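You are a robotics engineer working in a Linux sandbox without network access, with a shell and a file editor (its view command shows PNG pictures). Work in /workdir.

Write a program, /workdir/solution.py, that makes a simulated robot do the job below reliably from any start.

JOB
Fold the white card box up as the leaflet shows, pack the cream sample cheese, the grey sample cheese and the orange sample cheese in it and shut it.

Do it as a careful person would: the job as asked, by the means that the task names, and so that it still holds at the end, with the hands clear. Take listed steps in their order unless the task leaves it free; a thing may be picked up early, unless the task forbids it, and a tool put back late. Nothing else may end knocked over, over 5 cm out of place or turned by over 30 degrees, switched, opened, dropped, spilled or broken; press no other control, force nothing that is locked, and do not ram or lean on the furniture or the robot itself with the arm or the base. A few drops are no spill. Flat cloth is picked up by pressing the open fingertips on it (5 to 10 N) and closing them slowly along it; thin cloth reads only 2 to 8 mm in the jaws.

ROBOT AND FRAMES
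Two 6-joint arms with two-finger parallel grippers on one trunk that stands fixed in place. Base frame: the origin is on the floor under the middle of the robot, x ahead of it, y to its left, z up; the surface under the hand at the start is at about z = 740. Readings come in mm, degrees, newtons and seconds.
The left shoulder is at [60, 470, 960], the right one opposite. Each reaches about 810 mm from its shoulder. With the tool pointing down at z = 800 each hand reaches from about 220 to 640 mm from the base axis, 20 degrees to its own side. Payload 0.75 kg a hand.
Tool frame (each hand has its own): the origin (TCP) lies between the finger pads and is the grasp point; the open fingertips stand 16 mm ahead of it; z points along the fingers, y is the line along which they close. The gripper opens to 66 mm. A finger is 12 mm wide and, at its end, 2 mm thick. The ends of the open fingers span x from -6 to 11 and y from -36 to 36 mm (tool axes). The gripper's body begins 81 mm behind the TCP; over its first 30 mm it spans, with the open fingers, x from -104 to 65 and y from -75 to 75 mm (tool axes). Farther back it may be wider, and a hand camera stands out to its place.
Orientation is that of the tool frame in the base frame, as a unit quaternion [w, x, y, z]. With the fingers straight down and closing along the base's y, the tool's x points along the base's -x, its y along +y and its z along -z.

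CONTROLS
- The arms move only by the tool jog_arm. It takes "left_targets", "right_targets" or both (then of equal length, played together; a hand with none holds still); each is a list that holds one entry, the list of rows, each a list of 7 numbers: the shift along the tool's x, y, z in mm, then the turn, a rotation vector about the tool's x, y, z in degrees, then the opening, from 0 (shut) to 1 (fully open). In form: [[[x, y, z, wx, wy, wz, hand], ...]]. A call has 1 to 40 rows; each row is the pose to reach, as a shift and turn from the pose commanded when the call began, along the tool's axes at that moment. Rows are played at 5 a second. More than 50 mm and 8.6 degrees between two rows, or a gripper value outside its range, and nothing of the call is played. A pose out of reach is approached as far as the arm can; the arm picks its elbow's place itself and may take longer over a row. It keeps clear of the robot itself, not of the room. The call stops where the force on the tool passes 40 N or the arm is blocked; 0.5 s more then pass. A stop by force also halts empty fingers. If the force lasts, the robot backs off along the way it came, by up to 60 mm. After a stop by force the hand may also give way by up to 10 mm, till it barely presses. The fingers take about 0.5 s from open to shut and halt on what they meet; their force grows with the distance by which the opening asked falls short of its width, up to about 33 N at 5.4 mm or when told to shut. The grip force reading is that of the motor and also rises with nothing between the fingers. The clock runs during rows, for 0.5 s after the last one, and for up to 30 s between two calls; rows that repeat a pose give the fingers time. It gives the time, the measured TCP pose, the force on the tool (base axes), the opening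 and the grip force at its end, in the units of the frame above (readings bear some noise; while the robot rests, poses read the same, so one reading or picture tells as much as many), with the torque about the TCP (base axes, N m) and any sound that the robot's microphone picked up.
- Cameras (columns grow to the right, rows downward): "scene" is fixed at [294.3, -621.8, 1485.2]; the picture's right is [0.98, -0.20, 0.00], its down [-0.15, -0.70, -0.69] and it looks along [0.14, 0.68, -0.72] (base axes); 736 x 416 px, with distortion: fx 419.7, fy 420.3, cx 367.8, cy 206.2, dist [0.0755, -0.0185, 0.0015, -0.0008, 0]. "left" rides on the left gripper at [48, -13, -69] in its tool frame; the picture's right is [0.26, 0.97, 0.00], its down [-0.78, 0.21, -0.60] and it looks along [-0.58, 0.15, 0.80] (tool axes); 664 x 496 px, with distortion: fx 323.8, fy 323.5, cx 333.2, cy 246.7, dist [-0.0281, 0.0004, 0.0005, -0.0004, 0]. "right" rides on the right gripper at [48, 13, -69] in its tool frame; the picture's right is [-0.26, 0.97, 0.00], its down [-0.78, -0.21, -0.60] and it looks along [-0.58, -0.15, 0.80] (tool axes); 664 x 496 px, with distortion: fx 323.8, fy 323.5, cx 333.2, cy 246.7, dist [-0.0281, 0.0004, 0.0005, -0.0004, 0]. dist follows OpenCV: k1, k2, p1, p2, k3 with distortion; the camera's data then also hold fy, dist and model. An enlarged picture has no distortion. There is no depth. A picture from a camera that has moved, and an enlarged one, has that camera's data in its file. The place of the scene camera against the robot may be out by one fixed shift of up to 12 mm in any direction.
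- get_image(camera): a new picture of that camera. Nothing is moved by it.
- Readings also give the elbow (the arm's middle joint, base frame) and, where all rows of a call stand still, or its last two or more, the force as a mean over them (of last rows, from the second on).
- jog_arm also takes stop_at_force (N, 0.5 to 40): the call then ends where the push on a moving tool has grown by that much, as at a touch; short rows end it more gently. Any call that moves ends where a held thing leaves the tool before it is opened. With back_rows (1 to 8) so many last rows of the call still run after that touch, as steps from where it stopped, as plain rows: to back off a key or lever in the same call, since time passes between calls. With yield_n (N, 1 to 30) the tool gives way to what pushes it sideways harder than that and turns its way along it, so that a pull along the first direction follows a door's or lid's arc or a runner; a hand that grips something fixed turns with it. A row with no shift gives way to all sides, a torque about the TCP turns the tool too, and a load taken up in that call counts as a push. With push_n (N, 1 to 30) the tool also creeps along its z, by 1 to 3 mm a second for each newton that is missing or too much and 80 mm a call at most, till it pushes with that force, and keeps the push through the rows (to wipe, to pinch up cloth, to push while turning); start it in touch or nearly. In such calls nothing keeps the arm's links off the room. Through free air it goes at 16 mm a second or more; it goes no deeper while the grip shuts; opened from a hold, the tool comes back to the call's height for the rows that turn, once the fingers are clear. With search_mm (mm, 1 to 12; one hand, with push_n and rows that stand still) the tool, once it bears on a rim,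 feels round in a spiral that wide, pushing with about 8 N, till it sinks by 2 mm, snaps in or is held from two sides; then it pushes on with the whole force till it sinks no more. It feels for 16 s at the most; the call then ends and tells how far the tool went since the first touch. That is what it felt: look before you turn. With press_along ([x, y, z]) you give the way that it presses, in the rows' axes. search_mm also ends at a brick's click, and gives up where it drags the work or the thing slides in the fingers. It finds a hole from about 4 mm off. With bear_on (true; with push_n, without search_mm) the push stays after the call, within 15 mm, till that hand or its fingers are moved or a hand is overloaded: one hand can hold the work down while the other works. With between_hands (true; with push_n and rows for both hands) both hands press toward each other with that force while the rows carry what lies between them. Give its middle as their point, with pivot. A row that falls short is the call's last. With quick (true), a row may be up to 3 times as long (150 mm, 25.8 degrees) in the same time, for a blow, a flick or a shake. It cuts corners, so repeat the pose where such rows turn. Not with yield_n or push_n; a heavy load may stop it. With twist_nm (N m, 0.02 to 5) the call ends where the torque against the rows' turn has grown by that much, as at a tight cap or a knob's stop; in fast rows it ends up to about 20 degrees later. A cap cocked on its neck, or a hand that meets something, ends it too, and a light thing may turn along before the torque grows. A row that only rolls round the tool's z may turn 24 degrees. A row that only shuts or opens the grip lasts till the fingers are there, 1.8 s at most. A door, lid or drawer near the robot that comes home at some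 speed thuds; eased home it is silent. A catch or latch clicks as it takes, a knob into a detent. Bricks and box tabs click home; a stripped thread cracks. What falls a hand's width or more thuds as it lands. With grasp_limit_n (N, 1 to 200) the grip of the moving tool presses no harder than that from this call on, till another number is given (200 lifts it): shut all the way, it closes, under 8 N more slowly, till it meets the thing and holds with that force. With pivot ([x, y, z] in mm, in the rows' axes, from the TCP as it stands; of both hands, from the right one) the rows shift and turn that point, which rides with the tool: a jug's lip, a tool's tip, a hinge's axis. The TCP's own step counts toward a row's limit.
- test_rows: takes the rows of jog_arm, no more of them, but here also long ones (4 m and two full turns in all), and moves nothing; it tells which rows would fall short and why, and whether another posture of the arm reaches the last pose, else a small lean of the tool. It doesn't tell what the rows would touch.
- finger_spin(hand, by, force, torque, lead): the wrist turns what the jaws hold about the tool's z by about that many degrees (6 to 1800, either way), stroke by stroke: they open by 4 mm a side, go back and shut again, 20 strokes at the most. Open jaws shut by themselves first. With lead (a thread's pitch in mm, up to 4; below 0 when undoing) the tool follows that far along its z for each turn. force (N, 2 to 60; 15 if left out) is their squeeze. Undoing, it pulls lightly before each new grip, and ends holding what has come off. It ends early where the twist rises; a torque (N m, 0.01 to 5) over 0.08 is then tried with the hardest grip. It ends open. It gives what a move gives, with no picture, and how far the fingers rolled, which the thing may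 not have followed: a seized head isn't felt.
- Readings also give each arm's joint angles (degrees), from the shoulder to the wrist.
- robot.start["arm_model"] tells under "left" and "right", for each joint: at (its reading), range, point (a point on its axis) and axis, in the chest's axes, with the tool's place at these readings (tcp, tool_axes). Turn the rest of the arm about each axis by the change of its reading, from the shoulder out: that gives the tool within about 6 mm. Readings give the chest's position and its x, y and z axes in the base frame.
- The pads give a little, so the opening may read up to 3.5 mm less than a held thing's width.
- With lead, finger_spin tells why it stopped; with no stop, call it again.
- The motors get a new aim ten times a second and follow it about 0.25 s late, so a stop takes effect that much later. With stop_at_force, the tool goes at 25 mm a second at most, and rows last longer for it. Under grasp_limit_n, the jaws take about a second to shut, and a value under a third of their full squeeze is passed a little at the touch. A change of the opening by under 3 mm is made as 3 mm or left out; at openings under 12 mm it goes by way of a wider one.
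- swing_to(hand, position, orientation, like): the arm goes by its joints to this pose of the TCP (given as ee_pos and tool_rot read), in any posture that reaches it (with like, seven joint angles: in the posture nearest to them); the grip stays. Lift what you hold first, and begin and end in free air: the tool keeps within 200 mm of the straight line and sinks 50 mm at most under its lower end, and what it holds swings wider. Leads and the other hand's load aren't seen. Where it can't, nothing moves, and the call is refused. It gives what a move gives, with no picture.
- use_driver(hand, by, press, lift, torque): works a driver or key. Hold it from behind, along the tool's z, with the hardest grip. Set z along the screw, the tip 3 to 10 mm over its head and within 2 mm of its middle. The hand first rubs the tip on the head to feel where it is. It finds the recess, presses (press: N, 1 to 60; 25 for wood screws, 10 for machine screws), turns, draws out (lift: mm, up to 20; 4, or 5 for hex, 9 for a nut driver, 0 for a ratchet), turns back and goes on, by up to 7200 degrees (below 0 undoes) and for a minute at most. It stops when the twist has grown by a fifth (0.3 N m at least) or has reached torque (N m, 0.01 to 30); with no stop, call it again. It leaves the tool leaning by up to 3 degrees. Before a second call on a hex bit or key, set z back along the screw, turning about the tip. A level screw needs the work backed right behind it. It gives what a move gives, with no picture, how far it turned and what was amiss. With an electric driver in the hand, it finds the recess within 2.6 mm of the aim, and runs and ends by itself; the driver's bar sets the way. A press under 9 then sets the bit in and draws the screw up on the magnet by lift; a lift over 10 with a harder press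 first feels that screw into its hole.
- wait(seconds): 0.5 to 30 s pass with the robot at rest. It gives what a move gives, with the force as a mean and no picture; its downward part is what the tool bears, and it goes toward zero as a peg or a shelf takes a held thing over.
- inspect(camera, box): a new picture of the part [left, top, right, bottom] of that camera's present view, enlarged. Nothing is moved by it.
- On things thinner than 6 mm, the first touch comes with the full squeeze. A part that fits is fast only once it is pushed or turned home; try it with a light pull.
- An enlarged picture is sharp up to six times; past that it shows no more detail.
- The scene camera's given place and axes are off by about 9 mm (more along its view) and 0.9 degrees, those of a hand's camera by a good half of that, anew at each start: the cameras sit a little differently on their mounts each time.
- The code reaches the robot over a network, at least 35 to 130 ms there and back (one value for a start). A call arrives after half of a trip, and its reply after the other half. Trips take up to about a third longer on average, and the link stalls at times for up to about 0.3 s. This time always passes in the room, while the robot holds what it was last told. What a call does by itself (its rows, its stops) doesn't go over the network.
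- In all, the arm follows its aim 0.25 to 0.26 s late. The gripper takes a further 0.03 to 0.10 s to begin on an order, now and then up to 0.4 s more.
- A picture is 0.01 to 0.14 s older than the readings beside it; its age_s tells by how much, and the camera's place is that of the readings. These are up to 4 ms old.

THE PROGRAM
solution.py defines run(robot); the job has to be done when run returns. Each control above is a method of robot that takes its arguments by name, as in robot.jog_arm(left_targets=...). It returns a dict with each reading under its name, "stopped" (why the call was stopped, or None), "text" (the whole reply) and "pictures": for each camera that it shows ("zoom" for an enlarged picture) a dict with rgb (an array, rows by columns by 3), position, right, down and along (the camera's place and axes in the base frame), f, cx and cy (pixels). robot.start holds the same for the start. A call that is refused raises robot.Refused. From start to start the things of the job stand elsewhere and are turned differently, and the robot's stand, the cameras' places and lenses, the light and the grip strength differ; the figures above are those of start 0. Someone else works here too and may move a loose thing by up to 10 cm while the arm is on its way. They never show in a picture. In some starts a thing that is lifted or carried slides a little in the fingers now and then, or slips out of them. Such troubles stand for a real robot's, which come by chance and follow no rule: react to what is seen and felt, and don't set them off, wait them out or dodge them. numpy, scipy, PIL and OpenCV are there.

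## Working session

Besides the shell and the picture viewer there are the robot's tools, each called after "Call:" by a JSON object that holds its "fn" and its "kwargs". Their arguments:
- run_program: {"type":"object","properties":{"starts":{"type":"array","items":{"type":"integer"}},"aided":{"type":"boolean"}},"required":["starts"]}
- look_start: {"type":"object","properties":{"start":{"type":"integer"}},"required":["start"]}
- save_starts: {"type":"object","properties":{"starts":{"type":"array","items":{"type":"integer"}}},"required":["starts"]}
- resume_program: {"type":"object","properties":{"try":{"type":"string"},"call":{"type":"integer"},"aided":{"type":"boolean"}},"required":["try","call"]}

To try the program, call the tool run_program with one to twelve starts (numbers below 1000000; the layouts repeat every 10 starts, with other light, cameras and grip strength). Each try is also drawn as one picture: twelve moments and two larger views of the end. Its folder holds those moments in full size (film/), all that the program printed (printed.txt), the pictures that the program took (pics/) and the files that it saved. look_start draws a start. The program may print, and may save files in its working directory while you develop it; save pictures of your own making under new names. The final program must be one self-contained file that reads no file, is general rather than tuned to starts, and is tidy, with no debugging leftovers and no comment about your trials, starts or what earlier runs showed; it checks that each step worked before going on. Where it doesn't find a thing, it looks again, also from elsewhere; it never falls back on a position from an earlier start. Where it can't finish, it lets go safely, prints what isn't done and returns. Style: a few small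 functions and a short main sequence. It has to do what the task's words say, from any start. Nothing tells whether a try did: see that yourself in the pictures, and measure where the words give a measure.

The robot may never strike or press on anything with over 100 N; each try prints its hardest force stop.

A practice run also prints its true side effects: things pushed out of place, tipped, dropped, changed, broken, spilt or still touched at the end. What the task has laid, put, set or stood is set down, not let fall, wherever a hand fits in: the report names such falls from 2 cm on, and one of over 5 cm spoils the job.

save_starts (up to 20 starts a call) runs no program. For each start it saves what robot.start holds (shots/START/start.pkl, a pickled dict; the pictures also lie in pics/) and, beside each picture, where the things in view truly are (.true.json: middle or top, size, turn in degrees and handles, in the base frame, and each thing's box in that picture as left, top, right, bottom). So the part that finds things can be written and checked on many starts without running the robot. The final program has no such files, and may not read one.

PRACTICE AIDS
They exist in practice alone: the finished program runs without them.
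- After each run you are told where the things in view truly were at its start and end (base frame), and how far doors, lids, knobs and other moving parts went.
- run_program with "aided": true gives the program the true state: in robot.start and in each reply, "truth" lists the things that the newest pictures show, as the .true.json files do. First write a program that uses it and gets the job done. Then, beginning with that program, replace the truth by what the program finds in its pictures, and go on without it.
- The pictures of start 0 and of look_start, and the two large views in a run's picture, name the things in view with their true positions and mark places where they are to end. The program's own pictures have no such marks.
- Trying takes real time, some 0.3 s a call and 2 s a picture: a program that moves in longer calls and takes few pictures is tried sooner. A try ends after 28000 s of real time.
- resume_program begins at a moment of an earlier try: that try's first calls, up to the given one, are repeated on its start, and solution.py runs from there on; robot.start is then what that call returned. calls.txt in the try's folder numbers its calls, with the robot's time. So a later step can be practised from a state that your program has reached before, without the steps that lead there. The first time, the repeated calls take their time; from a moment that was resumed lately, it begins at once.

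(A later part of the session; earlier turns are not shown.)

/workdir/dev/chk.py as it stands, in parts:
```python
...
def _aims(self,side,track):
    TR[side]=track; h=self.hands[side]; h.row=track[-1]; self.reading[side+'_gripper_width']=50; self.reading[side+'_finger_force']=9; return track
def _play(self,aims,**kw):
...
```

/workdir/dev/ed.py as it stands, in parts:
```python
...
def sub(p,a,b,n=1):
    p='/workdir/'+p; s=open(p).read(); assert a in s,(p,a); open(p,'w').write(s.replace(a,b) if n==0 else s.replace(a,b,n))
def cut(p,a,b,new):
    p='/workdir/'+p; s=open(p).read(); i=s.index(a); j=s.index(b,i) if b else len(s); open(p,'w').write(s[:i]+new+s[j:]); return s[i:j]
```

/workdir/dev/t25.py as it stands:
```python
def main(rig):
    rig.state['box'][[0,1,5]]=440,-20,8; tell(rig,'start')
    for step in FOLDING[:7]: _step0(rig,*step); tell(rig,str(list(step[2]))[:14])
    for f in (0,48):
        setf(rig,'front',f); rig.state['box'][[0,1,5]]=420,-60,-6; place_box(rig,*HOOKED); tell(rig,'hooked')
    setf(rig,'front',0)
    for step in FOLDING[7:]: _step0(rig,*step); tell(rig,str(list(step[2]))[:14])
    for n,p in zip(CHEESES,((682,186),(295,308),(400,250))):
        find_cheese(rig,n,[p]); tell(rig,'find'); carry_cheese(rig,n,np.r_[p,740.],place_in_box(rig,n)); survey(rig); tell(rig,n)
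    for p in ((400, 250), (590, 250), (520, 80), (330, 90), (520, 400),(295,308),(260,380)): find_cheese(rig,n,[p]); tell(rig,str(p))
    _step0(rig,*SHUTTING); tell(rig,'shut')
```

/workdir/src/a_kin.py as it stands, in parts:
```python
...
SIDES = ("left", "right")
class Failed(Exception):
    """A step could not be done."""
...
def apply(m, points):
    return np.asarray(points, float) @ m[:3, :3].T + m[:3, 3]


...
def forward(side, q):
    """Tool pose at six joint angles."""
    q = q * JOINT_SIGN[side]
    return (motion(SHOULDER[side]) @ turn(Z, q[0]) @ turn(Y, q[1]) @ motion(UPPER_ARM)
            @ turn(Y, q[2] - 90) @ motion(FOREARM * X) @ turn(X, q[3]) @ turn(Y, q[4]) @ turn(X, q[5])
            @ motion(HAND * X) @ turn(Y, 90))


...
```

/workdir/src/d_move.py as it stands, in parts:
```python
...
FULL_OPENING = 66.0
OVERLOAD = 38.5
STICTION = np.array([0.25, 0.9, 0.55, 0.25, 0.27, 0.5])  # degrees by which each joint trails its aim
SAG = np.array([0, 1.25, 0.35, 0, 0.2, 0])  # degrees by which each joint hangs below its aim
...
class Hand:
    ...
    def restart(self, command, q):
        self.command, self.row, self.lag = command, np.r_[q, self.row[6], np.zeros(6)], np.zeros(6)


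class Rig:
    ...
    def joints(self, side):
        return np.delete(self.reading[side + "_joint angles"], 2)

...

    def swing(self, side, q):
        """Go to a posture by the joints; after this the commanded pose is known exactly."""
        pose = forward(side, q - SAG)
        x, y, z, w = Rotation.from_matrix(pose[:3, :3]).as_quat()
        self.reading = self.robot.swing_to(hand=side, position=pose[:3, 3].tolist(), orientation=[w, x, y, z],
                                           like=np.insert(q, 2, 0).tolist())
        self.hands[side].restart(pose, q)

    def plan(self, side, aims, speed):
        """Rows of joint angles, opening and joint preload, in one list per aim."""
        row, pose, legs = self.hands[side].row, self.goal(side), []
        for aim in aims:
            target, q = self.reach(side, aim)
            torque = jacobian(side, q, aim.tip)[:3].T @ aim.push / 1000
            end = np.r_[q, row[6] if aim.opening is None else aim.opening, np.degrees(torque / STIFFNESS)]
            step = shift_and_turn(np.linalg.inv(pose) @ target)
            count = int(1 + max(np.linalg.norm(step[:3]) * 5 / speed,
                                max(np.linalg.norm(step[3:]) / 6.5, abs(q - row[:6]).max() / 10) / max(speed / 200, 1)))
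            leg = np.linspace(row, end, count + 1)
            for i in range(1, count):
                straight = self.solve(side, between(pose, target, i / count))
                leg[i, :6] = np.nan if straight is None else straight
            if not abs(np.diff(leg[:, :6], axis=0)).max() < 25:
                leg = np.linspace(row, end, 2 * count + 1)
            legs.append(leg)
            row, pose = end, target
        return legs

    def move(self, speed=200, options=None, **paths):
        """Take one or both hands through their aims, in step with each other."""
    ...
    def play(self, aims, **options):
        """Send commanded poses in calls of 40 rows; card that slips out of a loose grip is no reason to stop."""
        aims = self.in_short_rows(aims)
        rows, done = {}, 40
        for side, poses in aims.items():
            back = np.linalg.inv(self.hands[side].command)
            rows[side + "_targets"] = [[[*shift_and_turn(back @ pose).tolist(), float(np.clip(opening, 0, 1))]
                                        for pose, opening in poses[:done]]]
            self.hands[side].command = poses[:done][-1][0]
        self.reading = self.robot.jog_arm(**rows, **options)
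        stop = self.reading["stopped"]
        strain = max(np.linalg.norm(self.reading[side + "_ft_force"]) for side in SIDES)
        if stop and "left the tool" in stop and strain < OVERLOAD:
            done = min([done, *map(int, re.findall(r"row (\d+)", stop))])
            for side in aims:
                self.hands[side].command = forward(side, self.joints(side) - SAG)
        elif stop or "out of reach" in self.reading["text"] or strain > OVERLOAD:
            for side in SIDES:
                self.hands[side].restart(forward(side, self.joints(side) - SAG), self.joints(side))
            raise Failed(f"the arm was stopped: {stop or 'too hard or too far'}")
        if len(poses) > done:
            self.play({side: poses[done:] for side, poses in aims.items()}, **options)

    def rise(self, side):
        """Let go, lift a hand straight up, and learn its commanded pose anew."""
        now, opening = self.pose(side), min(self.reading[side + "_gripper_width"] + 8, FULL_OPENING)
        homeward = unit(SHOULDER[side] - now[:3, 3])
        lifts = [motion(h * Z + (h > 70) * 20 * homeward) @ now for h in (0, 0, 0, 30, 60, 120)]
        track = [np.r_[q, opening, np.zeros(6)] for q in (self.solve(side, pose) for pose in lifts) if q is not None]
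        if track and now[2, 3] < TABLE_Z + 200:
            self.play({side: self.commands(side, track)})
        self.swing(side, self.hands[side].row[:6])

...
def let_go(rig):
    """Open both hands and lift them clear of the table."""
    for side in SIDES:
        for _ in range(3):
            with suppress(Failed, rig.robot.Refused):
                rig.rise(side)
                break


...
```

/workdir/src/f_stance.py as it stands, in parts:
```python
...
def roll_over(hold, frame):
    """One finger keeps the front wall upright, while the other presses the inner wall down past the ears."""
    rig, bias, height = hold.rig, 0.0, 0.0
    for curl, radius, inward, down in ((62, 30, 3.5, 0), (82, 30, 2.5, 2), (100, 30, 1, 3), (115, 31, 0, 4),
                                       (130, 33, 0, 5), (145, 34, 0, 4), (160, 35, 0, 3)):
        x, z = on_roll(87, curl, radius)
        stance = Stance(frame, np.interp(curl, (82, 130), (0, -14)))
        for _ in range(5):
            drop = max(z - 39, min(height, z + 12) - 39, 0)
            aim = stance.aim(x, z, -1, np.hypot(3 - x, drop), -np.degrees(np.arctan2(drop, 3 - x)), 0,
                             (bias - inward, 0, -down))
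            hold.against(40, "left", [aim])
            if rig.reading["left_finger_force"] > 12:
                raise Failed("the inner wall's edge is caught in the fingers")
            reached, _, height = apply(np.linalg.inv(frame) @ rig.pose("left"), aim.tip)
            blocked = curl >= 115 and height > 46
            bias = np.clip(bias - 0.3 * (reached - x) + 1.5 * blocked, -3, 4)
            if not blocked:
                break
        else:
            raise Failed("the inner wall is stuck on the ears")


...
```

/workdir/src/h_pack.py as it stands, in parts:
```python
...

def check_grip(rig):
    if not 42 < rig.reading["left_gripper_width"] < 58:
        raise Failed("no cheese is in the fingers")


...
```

```bash
cd /workdir && python3 - <<'E'
exec(open('dev/ed.py').read())
sub('src/d_move.py','OVERLOAD = 38.5\n','')
cut('src/d_move.py','''        strain = max(''','''        if len(poses) > done:''','''        if stop and "left the tool" in stop:
            done = min([done, *map(int, re.findall(r"row (\\d+)", stop))])
            for side in aims:
                self.hands[side].command = forward(side, self.joints(side) - SAG)
        elif stop or "out of reach" in self.reading["text"]:
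            raise Failed(f"the arm was stopped: {stop or 'out of reach'}")
''')
cut('src/d_move.py','''    def swing(self, side, q):''','''    def plan(''','''    def swing(self, side, q):
        """Go to a posture by the joints; after this the commanded pose is known exactly."""
        pose = forward(side, q - SAG)
        x, y, z, w = Rotation.from_matrix(pose[:3, :3]).as_quat()
        self.hands[side].restart(pose, q)
        self.reading = self.robot.swing_to(hand=side, position=pose[:3, 3].tolist(), orientation=[w, x, y, z],
                                           like=np.insert(q, 2, 0).tolist())

''')
cut('src/d_move.py','''    def rise(self, side):''','''        homeward =''','''    def rise(self, side):
        """Ease off, let go, lift a hand straight up, and learn its commanded pose anew."""
        with suppress(self.robot.Refused):
            self.swing(side, self.joints(side))
        wider = 30 if self.reading[side + "_finger_force"] > 8 else 8
        now, opening = self.pose(side), min(self.reading[side + "_gripper_width"] + wider, FULL_OPENING)
''')
sub('src/d_move.py','''    """Open both hands and lift them clear of the table."""
    for side in SIDES:''','''    """Open both hands and lift them clear of the table; the one that pins the card goes last."""
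    for side in sorted(SIDES, key=lambda side: -apply(rig.pose(side), 16 * Z)[2]):''')
sub('src/f_stance.py','if rig.reading["left_finger_force"] > 12:','if curl < 115 and rig.reading["left_finger_force"] > 12:')
sub('src/h_pack.py','''def check_grip(rig):
    if not 42 < rig.reading["left_gripper_width"] < 58:''','''def check_grip(rig, least, most):
    if not least < rig.reading["left_gripper_width"] < most:''')
sub('src/h_pack.py','''    check_grip(rig)
    rig.move(120''','''    check_grip(rig, 42, 58)
    rig.move(120''')
sub('src/h_pack.py','''    check_grip(rig)
    rig.move(60''','''    check_grip(rig, 15, 60)
    rig.move(60''')
E
sed -i "s/self.reading\[side+'_gripper_width'\]=50;/self.reading[side+'_gripper_width']=20 if 'lock_front' in [f.name for f in __import__('traceback').extract_stack()] else 50;/" dev/chk.py
python3 dev/chk.py dev/t25.py 23:40 2>&1 | cut -c1-170 | tail -22 | head -12; cat dev/f0.py; ./mk.py dev/f0.py; rm -rf old/src_ctx9a; cp -r src old/src_ctx9a
```

```text
hooked       t=398 lq4=21 rq4=18
hooked       t=416 lq4=21 rq4=18
['front']    t=458 -ymax=-181 ltable=22 lq4=24
['front', 'rim t=521 -ymax=-152 lq1=27
[('wing', 1)] t=590 lq5=23 lq1=27 -ymax=-133 -xmax=-575 rq4=24
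[('wing', -1)] t=636 lq5=23 lq1=27 hh=18 rq4=18
['flap']     t=680 lq5=23 lq1=27 hh=11
['back']     t=718 
find         t=720 
cream        t=746 lq1=26 -ymax=-253 -xmax=-704
find         t=748 
grey         t=773 lq4=22 lq1=27 -ymax=-358
```

Call:
{"fn": "run_program", "kwargs": {"starts": [20,21,22,23,24,25,26,27,28,29], "aided": true}}

```text
start 20: the program ran to its end; ended at 92 s after 70 calls; force stops 0; side effects: none; picture: runs/064_start20/film.png
truly, at the start (base frame, mm): white card box middle [449.0, 17.0, 741.0], turned 172.0 degrees; cream sample cheese middle [337.0, 265.0, 759.0], turned 144.0 degrees; white card box inside top [448.0, 15.0, 743.0], turned 172.0 degrees; grey sample cheese middle [674.0, 209.0, 758.0], turned 148.0 degrees; orange sample cheese middle [491.0, 255.0, 757.0], turned -140.0 degrees; white card box right back ear middle [334.0, -74.0, 741.0], turned to 0.0 degrees (shut 90.0, open 0.0); white card box right side middle [348.0, 31.0, 741.0], turned to -0.0 degrees (shut 90.0, open 0.0); white card box back wall middle [434.0, -89.0, 741.0], turned to -0.0 degrees (shut 90.0, open 0.0); white card box right lid wing middle [330.0, -179.0, 741.0], turned to 0.0 degrees (shut 90.0, open 0.0); white card box lid middle [420.0, -189.0, 741.0], turned to 0.0 degrees (shut 90.0, open 0.0); white card box right front ear middle [363.0, 137.0, 741.0], turned to -0.0 degrees (shut 90.0, open 0.0); white card box left back ear middle [534.0, -102.0, 741.0], turned to 0.0 degrees (shut 90.0, open 0.0); white card box front wall middle [463.0, 122.0, 741.0], turned to -0.0 degrees (shut 90.0, open 0.0); white card box left side middle [549.0, 3.0, 741.0], turned to -0.0 degrees (shut 90.0, open 0.0);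 white card box wall top middle [467.0, 149.0, 741.0], turned to -0.0 degrees (shut 90.0, open 0.0); white card box left lid wing middle [510.0, -204.0, 741.0], turned to 0.0 degrees (shut 90.0, open 0.0)
truly, at the end (base frame, mm): white card box middle [449.0, 17.0, 741.0], turned 172.0 degrees; cream sample cheese middle [337.0, 265.0, 759.0], turned 144.0 degrees; white card box inside top [448.0, 15.0, 743.0], turned 172.0 degrees; grey sample cheese middle [674.0, 209.0, 758.0], turned 148.0 degrees; orange sample cheese middle [491.0, 255.0, 757.0], turned -140.0 degrees; white card box right side middle [348.0, 31.0, 741.0], turned to -0.0 degrees (shut 90.0, open 0.0); white card box front wall middle [463.0, 122.0, 741.0], turned to -0.0 degrees (shut 90.0, open 0.0); white card box wall top middle [467.0, 149.0, 741.0], turned to -0.0 degrees (shut 90.0, open 0.0); white card box inner wall middle [471.0, 177.0, 741.0], turned to 0.0 degrees (shut 90.0, open 0.0); white card box right back ear middle [334.0, -74.0, 741.0], turned to 0.0 degrees (shut 90.0, open 0.0); white card box back wall middle [434.0, -89.0, 741.0], turned to -0.0 degrees (shut 90.0, open 0.0); white card box left side middle [549.0, 3.0, 741.0], turned to -0.0 degrees (shut 90.0, open 0.0); white card box left front ear middle [564.0, 109.0, 741.0], turned to -0.0 degrees (shut 90.0, open 0.0); white card box left back ear middle [534.0, -102.0, 741.0], turned to 0.0 degrees (shut 90.0, open 0.0); white card box right lid wing middle [330.0, -179.0, 741.0], turned to 0.0 degrees (shut 90.0, open 0.0); white card box lid middle [420.0, -189.0, 741.0], turned to 0.0 degrees (shut 90.0, open 0.0)
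truly, parts that move: white card box right back ear turns from 90 (shut) to 0 (open) degrees: 0 at the start, 0 to 0 on the way, 0 at the end; white card box right side turns from 90 (shut) to 0 (open) degrees: -0 at the start, -0 to -0 on the way, -0 at the end; white card box back wall turns from 90 (shut) to 0 (open) degrees: -0 at the start, -0 to -0 on the way, -0 at the end; white card box right lid wing turns from 90 (shut) to 0 (open) degrees: 0 at the start, 0 to 0 on the way, 0 at the end; white card box lid turns from 90 (shut) to 0 (open) degrees: 0 at the start, 0 to 0 on the way, 0 at the end; white card box right front ear turns from 90 (shut) to 0 (open) degrees: -0 at the start, -0 to -0 on the way, -0 at the end; white card box left back ear turns from 90 (shut) to 0 (open) degrees: 0 at the start, 0 to 0 on the way, 0 at the end; white card box front wall turns from 90 (shut) to 0 (open) degrees: -0 at the start, -0 to -0 on the way, -0 at the end
Hitch: the blank was not found, or was moved meanwhile
Hitch: the blank was not found, or was moved meanwhile
Hitch: the blank was not found, or was moved meanwhile
Hitch: the blank was not found, or was moved meanwhile
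Hitch: the blank was not found, or was moved meanwhile
Hitch: the blank was not found, or was moved meanwhile
Not done: folding the box, packing the cream cheese, packing the grey cheese, packing the orange cheese, shutting the box (the flat box was not found).

start 21: the program ran to its end; ended at 1440 s after 703 calls; force stops 0; side effects: none; picture: runs/064_start21/film.png
truly, at the start (base frame, mm): white card box middle [393.0, -31.0, 741.0], turned 175.0 degrees; cream sample cheese middle [346.0, 221.0, 759.0], turned -56.0 degrees; white card box inside top [393.0, -32.0, 743.0], turned 175.0 degrees; grey sample cheese middle [591.0, 218.0, 758.0], turned 105.0 degrees; orange sample cheese middle [614.0, 326.0, 757.0], turned -135.0 degrees; white card box right side middle [292.0, -22.0, 741.0], turned to -0.0 degrees (shut 90.0, open 0.0); white card box inner wall middle [407.0, 130.0, 741.0], turned to 0.0 degrees (shut 90.0, open 0.0); white card box back wall middle [384.0, -137.0, 741.0], turned to -0.0 degrees (shut 90.0, open 0.0); white card box right back ear middle [284.0, -127.0, 741.0], turned to 0.0 degrees (shut 90.0, open 0.0); white card box front wall middle [402.0, 75.0, 741.0], turned to -0.0 degrees (shut 90.0, open 0.0); white card box wall top middle [405.0, 103.0, 741.0], turned to -0.0 degrees (shut 90.0, open 0.0); white card box right front ear middle [302.0, 85.0, 741.0], turned to -0.0 degrees (shut 90.0, open 0.0); white card box left side middle [494.0, -39.0, 741.0], turned to -0.0 degrees (shut 90.0, open 0.0); white card box left back ear middle [485.0, -145.0, 741.0], turned to 0.0 degrees (shut 90.0, open 0.0); white card box left front ear middle [503.0, 68.0, 741.0], turned to -0.0 degrees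 (shut 90.0, open 0.0); white card box lid middle [376.0, -237.0, 741.0], turned to 0.0 degrees (shut 90.0, open 0.0)
truly, at the end (base frame, mm): white card box middle [403.0, 27.0, 741.0], turned -176.0 degrees; white card box wall top middle [397.0, 105.0, 791.0], turned to 86.3 degrees (shut 90.0, open 0.0); white card box front wall middle [397.0, 109.0, 766.0], turned to 89.4 degrees (shut 90.0, open 0.0); white card box inner wall middle [397.0, 101.0, 767.0], turned to 92.9 degrees (shut 90.0, open 0.0); white card box lid flap middle [398.0, 97.0, 764.0], turned to 84.9 degrees (shut 90.0, open 0.0); white card box right side middle [327.0, 21.0, 766.0], turned to 89.7 degrees (shut 90.0, open 0.0); white card box right lid wing middle [333.0, 17.0, 768.0], turned to 93.6 degrees (shut 90.0, open 0.0); white card box lid middle [404.0, 20.0, 787.0], turned to 94.8 degrees (shut 90.0, open 0.0); white card box left lid wing middle [474.0, 28.0, 768.0], turned to 93.9 degrees (shut 90.0, open 0.0); white card box left side middle [479.0, 33.0, 766.0], turned to 89.7 degrees (shut 90.0, open 0.0); white card box right back ear middle [360.0, -55.0, 766.0], turned to 89.8 degrees (shut 90.0, open 0.0); white card box back wall middle [409.0, -55.0, 766.0], turned to 87.6 degrees (shut 90.0, open 0.0)
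truly, parts that move: white card box right side turns from 90 (shut) to 0 (open) degrees: -0 at the start, -0 to 145.9 on the way, 89.7 at the end; white card box inner wall turns from 90 (shut) to 0 (open) degrees: 0 at the start, -0.3 to 101.7 on the way, 92.9 at the end; white card box back wall turns from 90 (shut) to 0 (open) degrees: -0 at the start, -1 to 90.5 on the way, 87.6 at the end; white card box right back ear turns from 90 (shut) to 0 (open) degrees: 0 at the start, -27.2 to 172 on the way, 89.8 at the end; white card box front wall turns from 90 (shut) to 0 (open) degrees: -0 at the start, -0.1 to 93.1 on the way, 89.4 at the end; white card box wall top turns from 90 (shut) to 0 (open) degrees: -0 at the start, -0 to 97.6 on the way, 86.3 at the end; white card box right front ear turns from 90 (shut) to 0 (open) degrees: -0 at the start, -27.3 to 156.2 on the way, 89.6 at the end; white card box left side turns from 90 (shut) to 0 (open) degrees: -0 at the start, -0 to 142.8 on the way, 89.7 at the end
cal off [0.8 1.2 0.3]
[107] 391,-73,-9 s+=85/85; [155] 407,-75,-1 s-=87/87; [177] 407,-76,-1 be-=88/90; [199] 407,-78,-1 be+=89/91; [221] 407,-77,-2 fe-=82/84; [243] 406,-76,-1 fe+=85/85; [281] 401,-85,-4 rim=58/55 inner=8/10; [311] 401,-85,-4 front=50/51; Hitch: the inner wall's edge is caught in the fingers
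Hitch: the inner wall's edge is caught in the fingers
[429] 413,-70,1 front=87/89 rim=94/86 inner=93/93; [482] 421,27,-4 w+=95/94; [535] 401,33,5 w-=91/94; [566] 402,31,5 flap=57/57; [612] 403,29,5 back=41/42; [635] cream [-34. -27.  20.]; [656] grey [ 28. -30.  20.]; [680] orange [-3. 23. 18.]; [703] 404,32,5 back=82/88 lid=100/95; The box is folded, packed and shut.

start 22: the program ran to its end; ended at 1316 s after 639 calls; force stops 0; side effects: none; picture: runs/064_start22/film.png
truly, at the start (base frame, mm): white card box middle [441.0, 24.0, 741.0], turned -162.0 degrees; cream sample cheese middle [352.0, 282.0, 759.0], turned 102.0 degrees; white card box inside top [442.0, 23.0, 743.0], turned -162.0 degrees; grey sample cheese middle [445.0, 251.0, 758.0], turned -130.0 degrees; orange sample cheese middle [605.0, 263.0, 757.0], turned -51.0 degrees; white card box right side middle [345.0, -7.0, 741.0], turned to -0.0 degrees (shut 90.0, open 0.0); white card box inner wall middle [391.0, 178.0, 741.0], turned to 0.0 degrees (shut 90.0, open 0.0); white card box right front ear middle [312.0, 95.0, 741.0], turned to -0.0 degrees (shut 90.0, open 0.0); white card box right back ear middle [378.0, -108.0, 741.0], turned to 0.0 degrees (shut 90.0, open 0.0); white card box wall top middle [400.0, 152.0, 741.0], turned to -0.0 degrees (shut 90.0, open 0.0); white card box front wall middle [408.0, 125.0, 741.0], turned to -0.0 degrees (shut 90.0, open 0.0); white card box left front ear middle [504.0, 158.0, 741.0], turned to -0.0 degrees (shut 90.0, open 0.0); white card box back wall middle [474.0, -77.0, 741.0], turned to -0.0 degrees (shut 90.0, open 0.0); white card box right lid wing middle [421.0, -204.0, 741.0], turned to 0.0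 degrees (shut 90.0, open 0.0); white card box left side middle [537.0, 56.0, 741.0], turned to -0.0 degrees (shut 90.0, open 0.0); white card box lid middle [506.0, -173.0, 741.0], turned to 0.0 degrees (shut 90.0, open 0.0)
truly, at the end (base frame, mm): white card box right back ear middle [352.0, -48.0, 766.0], turned to 89.6 degrees (shut 90.0, open 0.0); white card box back wall middle [402.0, -48.0, 766.0], turned to 87.6 degrees (shut 90.0, open 0.0); white card box right lid wing middle [324.0, 23.0, 768.0], turned to 93.2 degrees (shut 90.0, open 0.0); white card box right side middle [318.0, 27.0, 766.0], turned to 89.7 degrees (shut 90.0, open 0.0); white card box lid middle [394.0, 27.0, 787.0], turned to 94.8 degrees (shut 90.0, open 0.0); white card box left lid wing middle [464.0, 36.0, 768.0], turned to 95.7 degrees (shut 90.0, open 0.0); white card box left side middle [470.0, 42.0, 766.0], turned to 89.7 degrees (shut 90.0, open 0.0); white card box wall top middle [386.0, 113.0, 791.0], turned to 89.3 degrees (shut 90.0, open 0.0); white card box lid flap middle [387.0, 104.0, 764.0], turned to 84.3 degrees (shut 90.0, open 0.0); white card box inner wall middle [387.0, 109.0, 766.0], turned to 90.3 degrees (shut 90.0, open 0.0); white card box front wall middle [386.0, 116.0, 766.0], turned to 89.4 degrees (shut 90.0, open 0.0)
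truly, parts that move: white card box right side turns from 90 (shut) to 0 (open) degrees: -0 at the start, -0 to 147.2 on the way, 89.7 at the end; white card box inner wall turns from 90 (shut) to 0 (open) degrees: 0 at the start, -0.2 to 108.7 on the way, 90.3 at the end; white card box right front ear turns from 90 (shut) to 0 (open) degrees: -0 at the start, -29.9 to 156.9 on the way, 89.6 at the end; white card box right back ear turns from 90 (shut) to 0 (open) degrees: 0 at the start, -29.8 to 172 on the way, 89.6 at the end; white card box wall top turns from 90 (shut) to 0 (open) degrees: -0 at the start, -0 to 108.7 on the way, 89.3 at the end; white card box front wall turns from 90 (shut) to 0 (open) degrees: -0 at the start, -0.2 to 91.9 on the way, 89.4 at the end; white card box left front ear turns from 90 (shut) to 0 (open) degrees: -0 at the start, -14.9 to 157.6 on the way, 89.6 at the end; white card box back wall turns from 90 (shut) to 0 (open) degrees: -0 at the start, -1.2 to 90.5 on the way, 87.6 at the end
cal off [ 9.2 -4.8 -0. ]
[122] 401,-76,-0 s+=85/84; [153] 405,-77,1 s-=86/88; [175] 406,-79,2 be-=88/90; [197] 406,-79,1 be+=90/90; [219] 407,-78,1 fe-=81/83; [241] 407,-76,1 fe+=86/86; [284] 411,-76,-0 rim=66/63 inner=9/13; [314] 411,-75,-0 front=50/50; [352] 413,-77,-1 front=87/89 rim=93/89 inner=92/90; [415] 415,26,-4 w+=97/96; [463] 402,33,5 w-=90/93; [494] 402,31,5 flap=60/57; [517] 403,30,5 back=36/36; [536] cream [-37. -20.  20.]; [555] grey [ 22. -21.  20.]; Hitch: the orange cheese does not stay in its place
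[616] orange [-11.  33.  18.]; [639] 403,33,5 back=84/88 lid=98/95; The box is folded, packed and shut.

start 23: the program ran to its end; ended at 1360 s after 702 calls; force stops 0; side effects: sample grey was dropped, not set down; grey sample cheese was let fall 5 cm into its place; picture: runs/064_start23/film.png
truly, at the start (base frame, mm): white card box middle [489.0, -54.0, 741.0], turned 177.0 degrees; cream sample cheese middle [584.0, 215.0, 759.0], turned 175.0 degrees; white card box inside top [489.0, -56.0, 743.0], turned 177.0 degrees; grey sample cheese middle [468.0, 230.0, 758.0], turned -5.0 degrees; orange sample cheese middle [588.0, 322.0, 757.0], turned 119.0 degrees; white card box right side middle [388.0, -49.0, 741.0], turned to -0.0 degrees (shut 90.0, open 0.0); white card box right back ear middle [382.0, -154.0, 741.0], turned to 0.0 degrees (shut 90.0, open 0.0); white card box back wall middle [483.0, -160.0, 741.0], turned to -0.0 degrees (shut 90.0, open 0.0); white card box right front ear middle [394.0, 59.0, 741.0], turned to -0.0 degrees (shut 90.0, open 0.0); white card box right lid wing middle [387.0, -259.0, 741.0], turned to 0.0 degrees (shut 90.0, open 0.0); white card box front wall middle [495.0, 52.0, 741.0], turned to -0.0 degrees (shut 90.0, open 0.0); white card box lid middle [478.0, -261.0, 741.0], turned to 0.0 degrees (shut 90.0, open 0.0); white card box wall top middle [496.0, 80.0, 741.0], turned to -0.0 degrees (shut 90.0, open 0.0); white card box left side middle [590.0, -60.0, 741.0], turned to -0.0 degrees (shut 90.0, open 0.0); white card box inner wall middle [498.0, 107.0, 741.0], turned to 0.0 degrees (shut 90.0, open 0.0); white card box left back ear middle [584.0, -165.0, 741.0],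 turned to 0.0 degrees (shut 90.0, open 0.0)
truly, at the end (base frame, mm): white card box middle [394.0, 35.0, 741.0], turned -176.0 degrees; cream sample cheese middle [362.0, 4.0, 762.0], turned -155.0 degrees; white card box inside top [394.0, 33.0, 743.0], turned -176.0 degrees; grey sample cheese middle [424.0, 68.0, 769.0], turned -5.0 degrees; orange sample cheese middle [588.0, 322.0, 757.0], turned 119.0 degrees; white card box wall top middle [388.0, 113.0, 791.0], turned to 82.3 degrees (shut 90.0, open 0.0); white card box front wall middle [388.0, 116.0, 766.0], turned to 89.5 degrees (shut 90.0, open 0.0); white card box inner wall middle [388.0, 109.0, 767.0], turned to 96.8 degrees (shut 90.0, open 0.0); white card box right side middle [318.0, 29.0, 766.0], turned to 89.4 degrees (shut 90.0, open 0.0); white card box left side middle [471.0, 41.0, 766.0], turned to 88.8 degrees (shut 90.0, open 0.0); white card box right back ear middle [351.0, -48.0, 766.0], turned to 87.4 degrees (shut 90.0, open 0.0); white card box left back ear middle [450.0, -40.0, 767.0], turned to 89.3 degrees (shut 90.0, open 0.0); white card box right lid wing middle [336.0, -139.0, 838.0], turned to 93.4 degrees (shut 90.0, open 0.0); white card box back wall middle [402.0, -65.0, 757.0], turned to 39.8 degrees (shut 90.0, open 0.0); white card box lid middle [408.0, -143.0, 822.0], turned to -0.2 degrees (shut 90.0, open 0.0); white card box left lid wing middle [476.0, -128.0, 838.0], turned to 98.1 degrees (shut 90.0, open 0.0)
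truly, parts that move: white card box right side turns from 90 (shut) to 0 (open) degrees: -0 at the start, -0 to 146.7 on the way, 89.4 at the end; white card box right back ear turns from 90 (shut) to 0 (open) degrees: 0 at the start, -27.9 to 172 on the way, 87.4 at the end; white card box back wall turns from 90 (shut) to 0 (open) degrees: -0 at the start, -0.9 to 87.9 on the way, 39.8 at the end; white card box right front ear turns from 90 (shut) to 0 (open) degrees: -0 at the start, -27.9 to 154.8 on the way, 89.6 at the end; white card box right lid wing turns from 90 (shut) to 0 (open) degrees: 0 at the start, 0 to 161.5 on the way, 93.4 at the end; white card box front wall turns from 90 (shut) to 0 (open) degrees: -0 at the start, -0.2 to 91.5 on the way, 89.5 at the end; white card box lid turns from 90 (shut) to 0 (open) degrees: 0 at the start, -0.2 to 0.2 on the way, -0.2 at the end; white card box wall top turns from 90 (shut) to 0 (open) degrees: -0 at the start, -0 to 111.2 on the way, 82.3 at the end
cal off [ 4.7 -1.5  0.2]
[122] 397,-77,-5 s+=85/84; [170] 406,-73,2 s-=87/88; [192] 407,-75,2 be-=90/91; [214] 406,-77,1 be+=90/90; [236] 408,-75,1 fe-=81/82; [258] 407,-73,2 fe+=84/84; [296] 409,-70,1 rim=64/65 inner=13/12; [326] 411,-68,0 front=48/48; [358] 413,-67,-0 front=89/90 rim=89/80 inner=97/99; [421] 414,27,-5 w+=99/98; [474] 398,35,4 w-=91/93; [505] 398,34,5 flap=57/56; [528] 399,33,4 back=38/40; [549] cream [-40. -26.  20.]; Hitch: the grey cheese is not to be seen
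Hitch: the grey cheese is not to be seen
Hitch: the grey cheese is not to be seen
Hitch: the grey cheese is not to be seen
Hitch: the grey cheese is not to be seen
Not done: packing the grey cheese, packing the orange cheese, shutting the box (the grey cheese is not in the box).

start 24: the program ran to its end; ended at 1344 s after 674 calls; force stops 0; side effects: none; picture: runs/064_start24/film.png
truly, at the start (base frame, mm): white card box middle [446.0, 40.0, 741.0], turned 177.0 degrees; cream sample cheese middle [622.0, 210.0, 759.0], turned 12.0 degrees; white card box inside top [446.0, 39.0, 743.0], turned 177.0 degrees; grey sample cheese middle [498.0, 277.0, 758.0], turned 162.0 degrees; orange sample cheese middle [295.0, 308.0, 757.0], turned 56.0 degrees; white card box right back ear middle [339.0, -59.0, 741.0], turned to 0.0 degrees (shut 90.0, open 0.0); white card box back wall middle [440.0, -66.0, 741.0], turned to -0.0 degrees (shut 90.0, open 0.0); white card box right side middle [345.0, 46.0, 741.0], turned to -0.0 degrees (shut 90.0, open 0.0); white card box right lid wing middle [343.0, -164.0, 741.0], turned to 0.0 degrees (shut 90.0, open 0.0); white card box lid middle [434.0, -167.0, 741.0], turned to 0.0 degrees (shut 90.0, open 0.0); white card box left back ear middle [541.0, -71.0, 741.0], turned to 0.0 degrees (shut 90.0, open 0.0); white card box right front ear middle [352.0, 154.0, 741.0], turned to -0.0 degrees (shut 90.0, open 0.0); white card box left lid wing middle [525.0, -175.0, 741.0], turned to 0.0 degrees (shut 90.0, open 0.0); white card box left side middle [547.0, 34.0, 741.0], turned to -0.0 degrees (shut 90.0, open 0.0); white card box inner wall middle [456.0, 202.0, 741.0], turned to 0.0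 degrees (shut 90.0, open 0.0); white card box lid flap middle [429.0, -263.0, 741.0], turned to 0.0 degrees (shut 90.0, open 0.0)
truly, at the end (base frame, mm): white card box wall top middle [397.0, 110.0, 791.0], turned to 89.4 degrees (shut 90.0, open 0.0); white card box front wall middle [397.0, 114.0, 766.0], turned to 89.4 degrees (shut 90.0, open 0.0); white card box inner wall middle [398.0, 107.0, 766.0], turned to 89.8 degrees (shut 90.0, open 0.0); white card box lid flap middle [398.0, 102.0, 764.0], turned to 84.9 degrees (shut 90.0, open 0.0); white card box right side middle [327.0, 26.0, 766.0], turned to 89.7 degrees (shut 90.0, open 0.0); white card box right lid wing middle [333.0, 22.0, 768.0], turned to 92.5 degrees (shut 90.0, open 0.0); white card box lid middle [404.0, 25.0, 787.0], turned to 94.8 degrees (shut 90.0, open 0.0); white card box left lid wing middle [475.0, 33.0, 768.0], turned to 93.0 degrees (shut 90.0, open 0.0); white card box left side middle [480.0, 38.0, 766.0], turned to 89.7 degrees (shut 90.0, open 0.0); white card box right back ear middle [360.0, -50.0, 766.0], turned to 90.0 degrees (shut 90.0, open 0.0); white card box back wall middle [410.0, -50.0, 766.0], turned to 87.6 degrees (shut 90.0, open 0.0)
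truly, parts that move: white card box right back ear turns from 90 (shut) to 0 (open) degrees: 0 at the start, -32.4 to 172 on the way, 90 at the end; white card box back wall turns from 90 (shut) to 0 (open) degrees: -0 at the start, -1.3 to 90.5 on the way, 87.6 at the end; white card box right side turns from 90 (shut) to 0 (open) degrees: -0 at the start, -0 to 147.7 on the way, 89.7 at the end; white card box right lid wing turns from 90 (shut) to 0 (open) degrees: 0 at the start, 0 to 159.9 on the way, 92.5 at the end; white card box lid turns from 90 (shut) to 0 (open) degrees: 0 at the start, -1.3 to 94.8 on the way, 94.8 at the end; white card box left back ear turns from 90 (shut) to 0 (open) degrees: 0 at the start, -14.1 to 172 on the way, 89.9 at the end; white card box right front ear turns from 90 (shut) to 0 (open) degrees: -0 at the start, -32.5 to 156 on the way, 89.6 at the end; white card box left lid wing turns from 90 (shut) to 0 (open) degrees: 0 at the start, 0 to 161.3 on the way, 93 at the end
cal off [-1.  -4.8 -1.1]
[124] 398,-73,-8 s+=84/84; [194] 404,-74,-3 s-=87/88; [216] 405,-76,-2 be-=90/91; [238] 404,-77,-3 be+=90/91; [260] 404,-77,-3 fe-=81/82; [282] 403,-75,-2 fe+=81/82; [320] 404,-75,-3 rim=63/64 inner=12/12; [350] 405,-74,-3 front=48/49; [382] 406,-76,-4 front=87/89 rim=91/88 inner=96/91; Hitch: the box has moved
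[479] 406,34,1 w+=94/93; [515] 403,34,3 w-=90/93; [546] 403,32,4 flap=56/56; [592] 405,29,3 back=39/41; [613] cream [-33. -23.  20.]; [632] grey [ 31. -23.  20.]; [651] orange [ 1. 30. 18.]; [674] 403,30,4 back=85/88 lid=98/95; The box is folded, packed and shut.

start 25: the program ran to its end; ended at 1490 s after 723 calls; force stops 0; side effects: none; picture: runs/064_start25/film.png
truly, at the start (base frame, mm): white card box middle [462.0, -30.0, 741.0], turned -177.0 degrees; cream sample cheese middle [390.0, 253.0, 759.0], turned 162.0 degrees; white card box inside top [463.0, -31.0, 743.0], turned -177.0 degrees; grey sample cheese middle [682.0, 186.0, 758.0], turned -177.0 degrees; orange sample cheese middle [561.0, 280.0, 757.0], turned -148.0 degrees; white card box right side middle [361.0, -34.0, 741.0], turned to -0.0 degrees (shut 90.0, open 0.0); white card box right front ear middle [356.0, 73.0, 741.0], turned to -0.0 degrees (shut 90.0, open 0.0); white card box right back ear middle [367.0, -140.0, 741.0], turned to 0.0 degrees (shut 90.0, open 0.0); white card box inner wall middle [455.0, 132.0, 741.0], turned to 0.0 degrees (shut 90.0, open 0.0); white card box front wall middle [457.0, 77.0, 741.0], turned to -0.0 degrees (shut 90.0, open 0.0); white card box back wall middle [468.0, -136.0, 741.0], turned to -0.0 degrees (shut 90.0, open 0.0); white card box wall top middle [456.0, 104.0, 741.0], turned to -0.0 degrees (shut 90.0, open 0.0); white card box right lid wing middle [382.0, -244.0, 741.0], turned to 0.0 degrees (shut 90.0, open 0.0); white card box left side middle [564.0, -25.0, 741.0], turned to -0.0 degrees (shut 90.0, open 0.0); white card box lid middle [472.0, -237.0, 741.0], turned to 0.0 degrees (shut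 90.0, open 0.0); white card box left front ear middle [558.0, 83.0, 741.0], turned to -0.0 degrees (shut 90.0, open 0.0)
truly, at the end (base frame, mm): white card box wall top middle [397.0, 107.0, 790.0], turned to 90.9 degrees (shut 90.0, open 0.0); white card box front wall middle [397.0, 110.0, 766.0], turned to 89.4 degrees (shut 90.0, open 0.0); white card box inner wall middle [397.0, 104.0, 766.0], turned to 88.9 degrees (shut 90.0, open 0.0); white card box lid flap middle [398.0, 99.0, 764.0], turned to 84.1 degrees (shut 90.0, open 0.0); white card box right side middle [326.0, 24.0, 766.0], turned to 89.6 degrees (shut 90.0, open 0.0); white card box right lid wing middle [331.0, 20.0, 768.0], turned to 92.6 degrees (shut 90.0, open 0.0); white card box lid middle [403.0, 22.0, 787.0], turned to 94.8 degrees (shut 90.0, open 0.0); white card box left side middle [479.0, 34.0, 766.0], turned to 89.6 degrees (shut 90.0, open 0.0); white card box back wall middle [407.0, -54.0, 766.0], turned to 87.6 degrees (shut 90.0, open 0.0)
truly, parts that move: white card box right side turns from 90 (shut) to 0 (open) degrees: -0 at the start, -0 to 146.7 on the way, 89.6 at the end; white card box right front ear turns from 90 (shut) to 0 (open) degrees: -0 at the start, -27.9 to 157.5 on the way, 89.6 at the end; white card box right back ear turns from 90 (shut) to 0 (open) degrees: 0 at the start, -27.9 to 91.1 on the way, 89.7 at the end; white card box inner wall turns from 90 (shut) to 0 (open) degrees: 0 at the start, -0.3 to 109.1 on the way, 88.9 at the end; white card box front wall turns from 90 (shut) to 0 (open) degrees: -0 at the start, -0.2 to 92.1 on the way, 89.4 at the end; white card box back wall turns from 90 (shut) to 0 (open) degrees: -0 at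 the start, -0.2 to 90.5 on the way, 87.6 at the end; white card box wall top turns from 90 (shut) to 0 (open) degrees: -0 at the start, -0 to 112 on the way, 90.9 at the end; white card box right lid wing turns from 90 (shut) to 0 (open) degrees: 0 at the start, 0 to 160.2 on the way, 92.6 at the end
Hitch: the blank was not found, or was moved meanwhile
Hitch: the blank was not found, or was moved meanwhile
Hitch: the blank was not found, or was moved meanwhile
Hitch: the blank was not found, or was moved meanwhile
Hitch: the blank was not found, or was moved meanwhile
cal off [ 1.6 -0.1 -0.2]
  [144] LOOK False [-0. -0.  1.] 0.28 28 
[176] 396,-77,-5 s+=84/85;   [197] LOOK False [-1. -0.  1.] 0.12 9 
[229] 404,-77,-0 s-=87/88;   [233] LOOK False [-0. -1.  0.] 0.37 22 
[251] 405,-79,-0 be-=92/91;   [255] LOOK False [-1. -1.  0.] 0.38 23 
[273] 405,-80,-1 be+=91/91; [295] 405,-79,-1 fe-=82/83; [317] 404,-77,0 fe+=84/85; [355] 405,-76,-1 rim=63/65 inner=12/12; [385] 406,-75,-1 front=49/48;   [389] LOOK True [ 0. -4.  0.] 0.62 345 
[419] 412,-82,-1 front=87/89 rim=94/89 inner=92/90;   [423] LOOK False [ 0. -2.  0.] 0.44 62 
  [440] LOOK False [-1. -1.  0.] 0.12 33 
Hitch: the box has moved
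  [486] LOOK False [-0. -1.  1.] 0.10 25 
  [503] LOOK False [-0. -2.  0.] 0.11 30 
  [521] LOOK True [-1. -1.  1.] 0.63 1199 w+:113/94
[521] 406,33,2 w+=113/94;   [525] LOOK False [-1. -1.  1.] 0.05 11 
[567] 405,33,3 w-=91/93;   [571] LOOK False [ 0. -1.  1.] 0.04 10 
[598] 404,32,4 flap=57/54;   [602] LOOK False [-0. -2. -0.] 0.02 6 
[621] 404,31,3 back=39/40;   [640] LOOK False [-0. -2. -0.] 0.46 894 
[650] cream [-32. -28.  20.];   [671] LOOK False [ 0. -1. -0.] 0.49 929 
[681] grey [ 30. -27.  20.]; [700] orange [-4. 30. 18.]; [723] 403,31,4 back=86/88 lid=97/95; The box is folded, packed and shut.

start 26: the program ran to its end; ended at 1162 s after 614 calls; force stops 0; side effects: none; picture: runs/064_start26/film.png
truly, at the start (base frame, mm): white card box middle [419.0, -2.0, 741.0], turned 167.0 degrees; cream sample cheese middle [378.0, 280.0, 759.0], turned 163.0 degrees; white card box inside top [419.0, -4.0, 743.0], turned 167.0 degrees; grey sample cheese middle [663.0, 274.0, 758.0], turned -3.0 degrees; orange sample cheese middle [462.0, 252.0, 757.0], turned -78.0 degrees; white card box right side middle [320.0, 19.0, 741.0], turned to -0.0 degrees (shut 90.0, open 0.0); white card box right back ear middle [298.0, -84.0, 741.0], turned to 0.0 degrees (shut 90.0, open 0.0); white card box right front ear middle [344.0, 124.0, 741.0], turned to -0.0 degrees (shut 90.0, open 0.0); white card box back wall middle [396.0, -106.0, 741.0], turned to -0.0 degrees (shut 90.0, open 0.0); white card box right lid wing middle [285.0, -188.0, 741.0], turned to 0.0 degrees (shut 90.0, open 0.0); white card box front wall middle [442.0, 101.0, 741.0], turned to -0.0 degrees (shut 90.0, open 0.0); white card box wall top middle [448.0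, 128.0, 741.0], turned to -0.0 degrees (shut 90.0, open 0.0); white card box lid middle [374.0, -205.0, 741.0], turned to -0.0 degrees (shut 90.0, open 0.0); white card box left side middle [518.0, -24.0, 741.0], turned to -0.0 degrees (shut 90.0, open 0.0); white card box inner wall middle [454.0, 155.0, 741.0], turned to 0.0 degrees (shut 90.0, open 0.0); white card box left back ear middle [495.0, -128.0, 741.0], turned to 0.0 degrees (shut 90.0, open 0.0)
truly, at the end (base frame, mm): white card box wall top middle [392.0, 106.0, 791.0], turned to 89.5 degrees (shut 90.0, open 0.0); white card box front wall middle [392.0, 110.0, 766.0], turned to 89.5 degrees (shut 90.0, open 0.0); white card box inner wall middle [393.0, 103.0, 766.0], turned to 90.5 degrees (shut 90.0, open 0.0); white card box lid flap middle [393.0, 98.0, 764.0], turned to 84.2 degrees (shut 90.0, open 0.0); white card box right side middle [322.0, 22.0, 766.0], turned to 89.6 degrees (shut 90.0, open 0.0); white card box right lid wing middle [328.0, 18.0, 768.0], turned to 92.7 degrees (shut 90.0, open 0.0); white card box lid middle [399.0, 21.0, 787.0], turned to 94.5 degrees (shut 90.0, open 0.0); white card box left lid wing middle [468.0, 29.0, 768.0], turned to 95.9 degrees (shut 90.0, open 0.0); white card box left side middle [475.0, 34.0, 766.0], turned to 89.6 degrees (shut 90.0, open 0.0); white card box right back ear middle [355.0, -54.0, 766.0], turned to 89.6 degrees (shut 90.0, open 0.0); white card box back wall middle [405.0, -54.0, 766.0], turned to 87.9 degrees (shut 90.0, open 0.0)
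truly, parts that move: white card box right side turns from 90 (shut) to 0 (open) degrees: -0 at the start, -0 to 145.5 on the way, 89.6 at the end; white card box right back ear turns from 90 (shut) to 0 (open) degrees: 0 at the start, -26.2 to 172 on the way, 89.6 at the end; white card box right front ear turns from 90 (shut) to 0 (open) degrees: -0 at the start, -26.3 to 155.2 on the way, 89.6 at the end; white card box back wall turns from 90 (shut) to 0 (open) degrees: -0 at the start, -1 to 90.5 on the way, 87.9 at the end; white card box right lid wing turns from 90 (shut) to 0 (open) degrees: 0 at the start, 0 to 160.3 on the way, 92.7 at the end; white card box front wall turns from 90 (shut) to 0 (open) degrees: -0 at the start, -0.1 to 91.8 on the way, 89.5 at the end; white card box wall top turns from 90 (shut) to 0 (open) degrees: -0 at the start, -0.7 to 112 on the way, 89.5 at the end; white card box lid turns from 90 (shut) to 0 (open) degrees: -0 at the start, -0.2 to 94.5 on the way, 94.5 at the end
cal off [ 3.2 -0.8  0.4]
[119] 404,-73,-8 s+=84/84; [167] 412,-74,-1 s-=85/87; [189] 412,-75,-1 be-=89/90; [211] 412,-78,-1 be+=90/90; [233] 412,-77,-1 fe-=81/83; [255] 411,-75,-1 fe+=81/82; [293] 412,-74,-1 rim=64/65 inner=13/12; [323] 413,-73,-2 front=48/49; [372] 413,-74,0 front=87/89 rim=91/87 inner=97/92; [425] 414,26,-3 w+=96/96; [478] 401,32,5 w-=90/93; [509] 402,29,5 flap=57/57; [532] 401,29,5 back=34/36; [551] cream [-38. -28.  20.]; [572] grey [ 24. -27.  20.]; [591] orange [-5. 25. 18.]; [614] 402,31,5 back=84/88 lid=98/94; The box is folded, packed and shut.

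start 27: the program ran to its end; ended at 1298 s after 632 calls; force stops 0; side effects: none; picture: runs/064_start27/film.png
truly, at the start (base frame, mm): white card box middle [481.0, -2.0, 741.0], turned -180.0 degrees; cream sample cheese middle [505.0, 284.0, 759.0], turned 179.0 degrees; white card box inside top [481.0, -4.0, 743.0], turned -180.0 degrees; grey sample cheese middle [418.0, 259.0, 758.0], turned -172.0 degrees; orange sample cheese middle [584.0, 308.0, 757.0], turned 104.0 degrees; white card box right side middle [380.0, -3.0, 741.0], turned to -0.0 degrees (shut 90.0, open 0.0); white card box right back ear middle [380.0, -108.0, 741.0], turned to 0.0 degrees (shut 90.0, open 0.0); white card box right front ear middle [379.0, 105.0, 741.0], turned to -0.0 degrees (shut 90.0, open 0.0); white card box back wall middle [481.0, -109.0, 741.0], turned to -0.0 degrees (shut 90.0, open 0.0); white card box right lid wing middle [391.0, -213.0, 741.0], turned to 0.0 degrees (shut 90.0, open 0.0); white card box front wall middle [481.0, 104.0, 741.0], turned to -0.0 degrees (shut 90.0, open 0.0); white card box wall top middle [480.0, 132.0, 741.0], turned to -0.0 degrees (shut 90.0, open 0.0); white card box inner wall middle [480.0, 159.0, 741.0], turned to 0.0 degrees (shut 90.0, open 0.0); white card box lid middle [481.0, -210.0, 741.0], turned to 0.0 degrees (shut 90.0, open 0.0); white card box left side middle [582.0, -2.0, 741.0], turned to -0.0 degrees (shut 90.0, open 0.0); white card box left back ear middle [582.0, -108.0, 741.0], turned to 0.0 degrees (shut 90.0, open 0.0)
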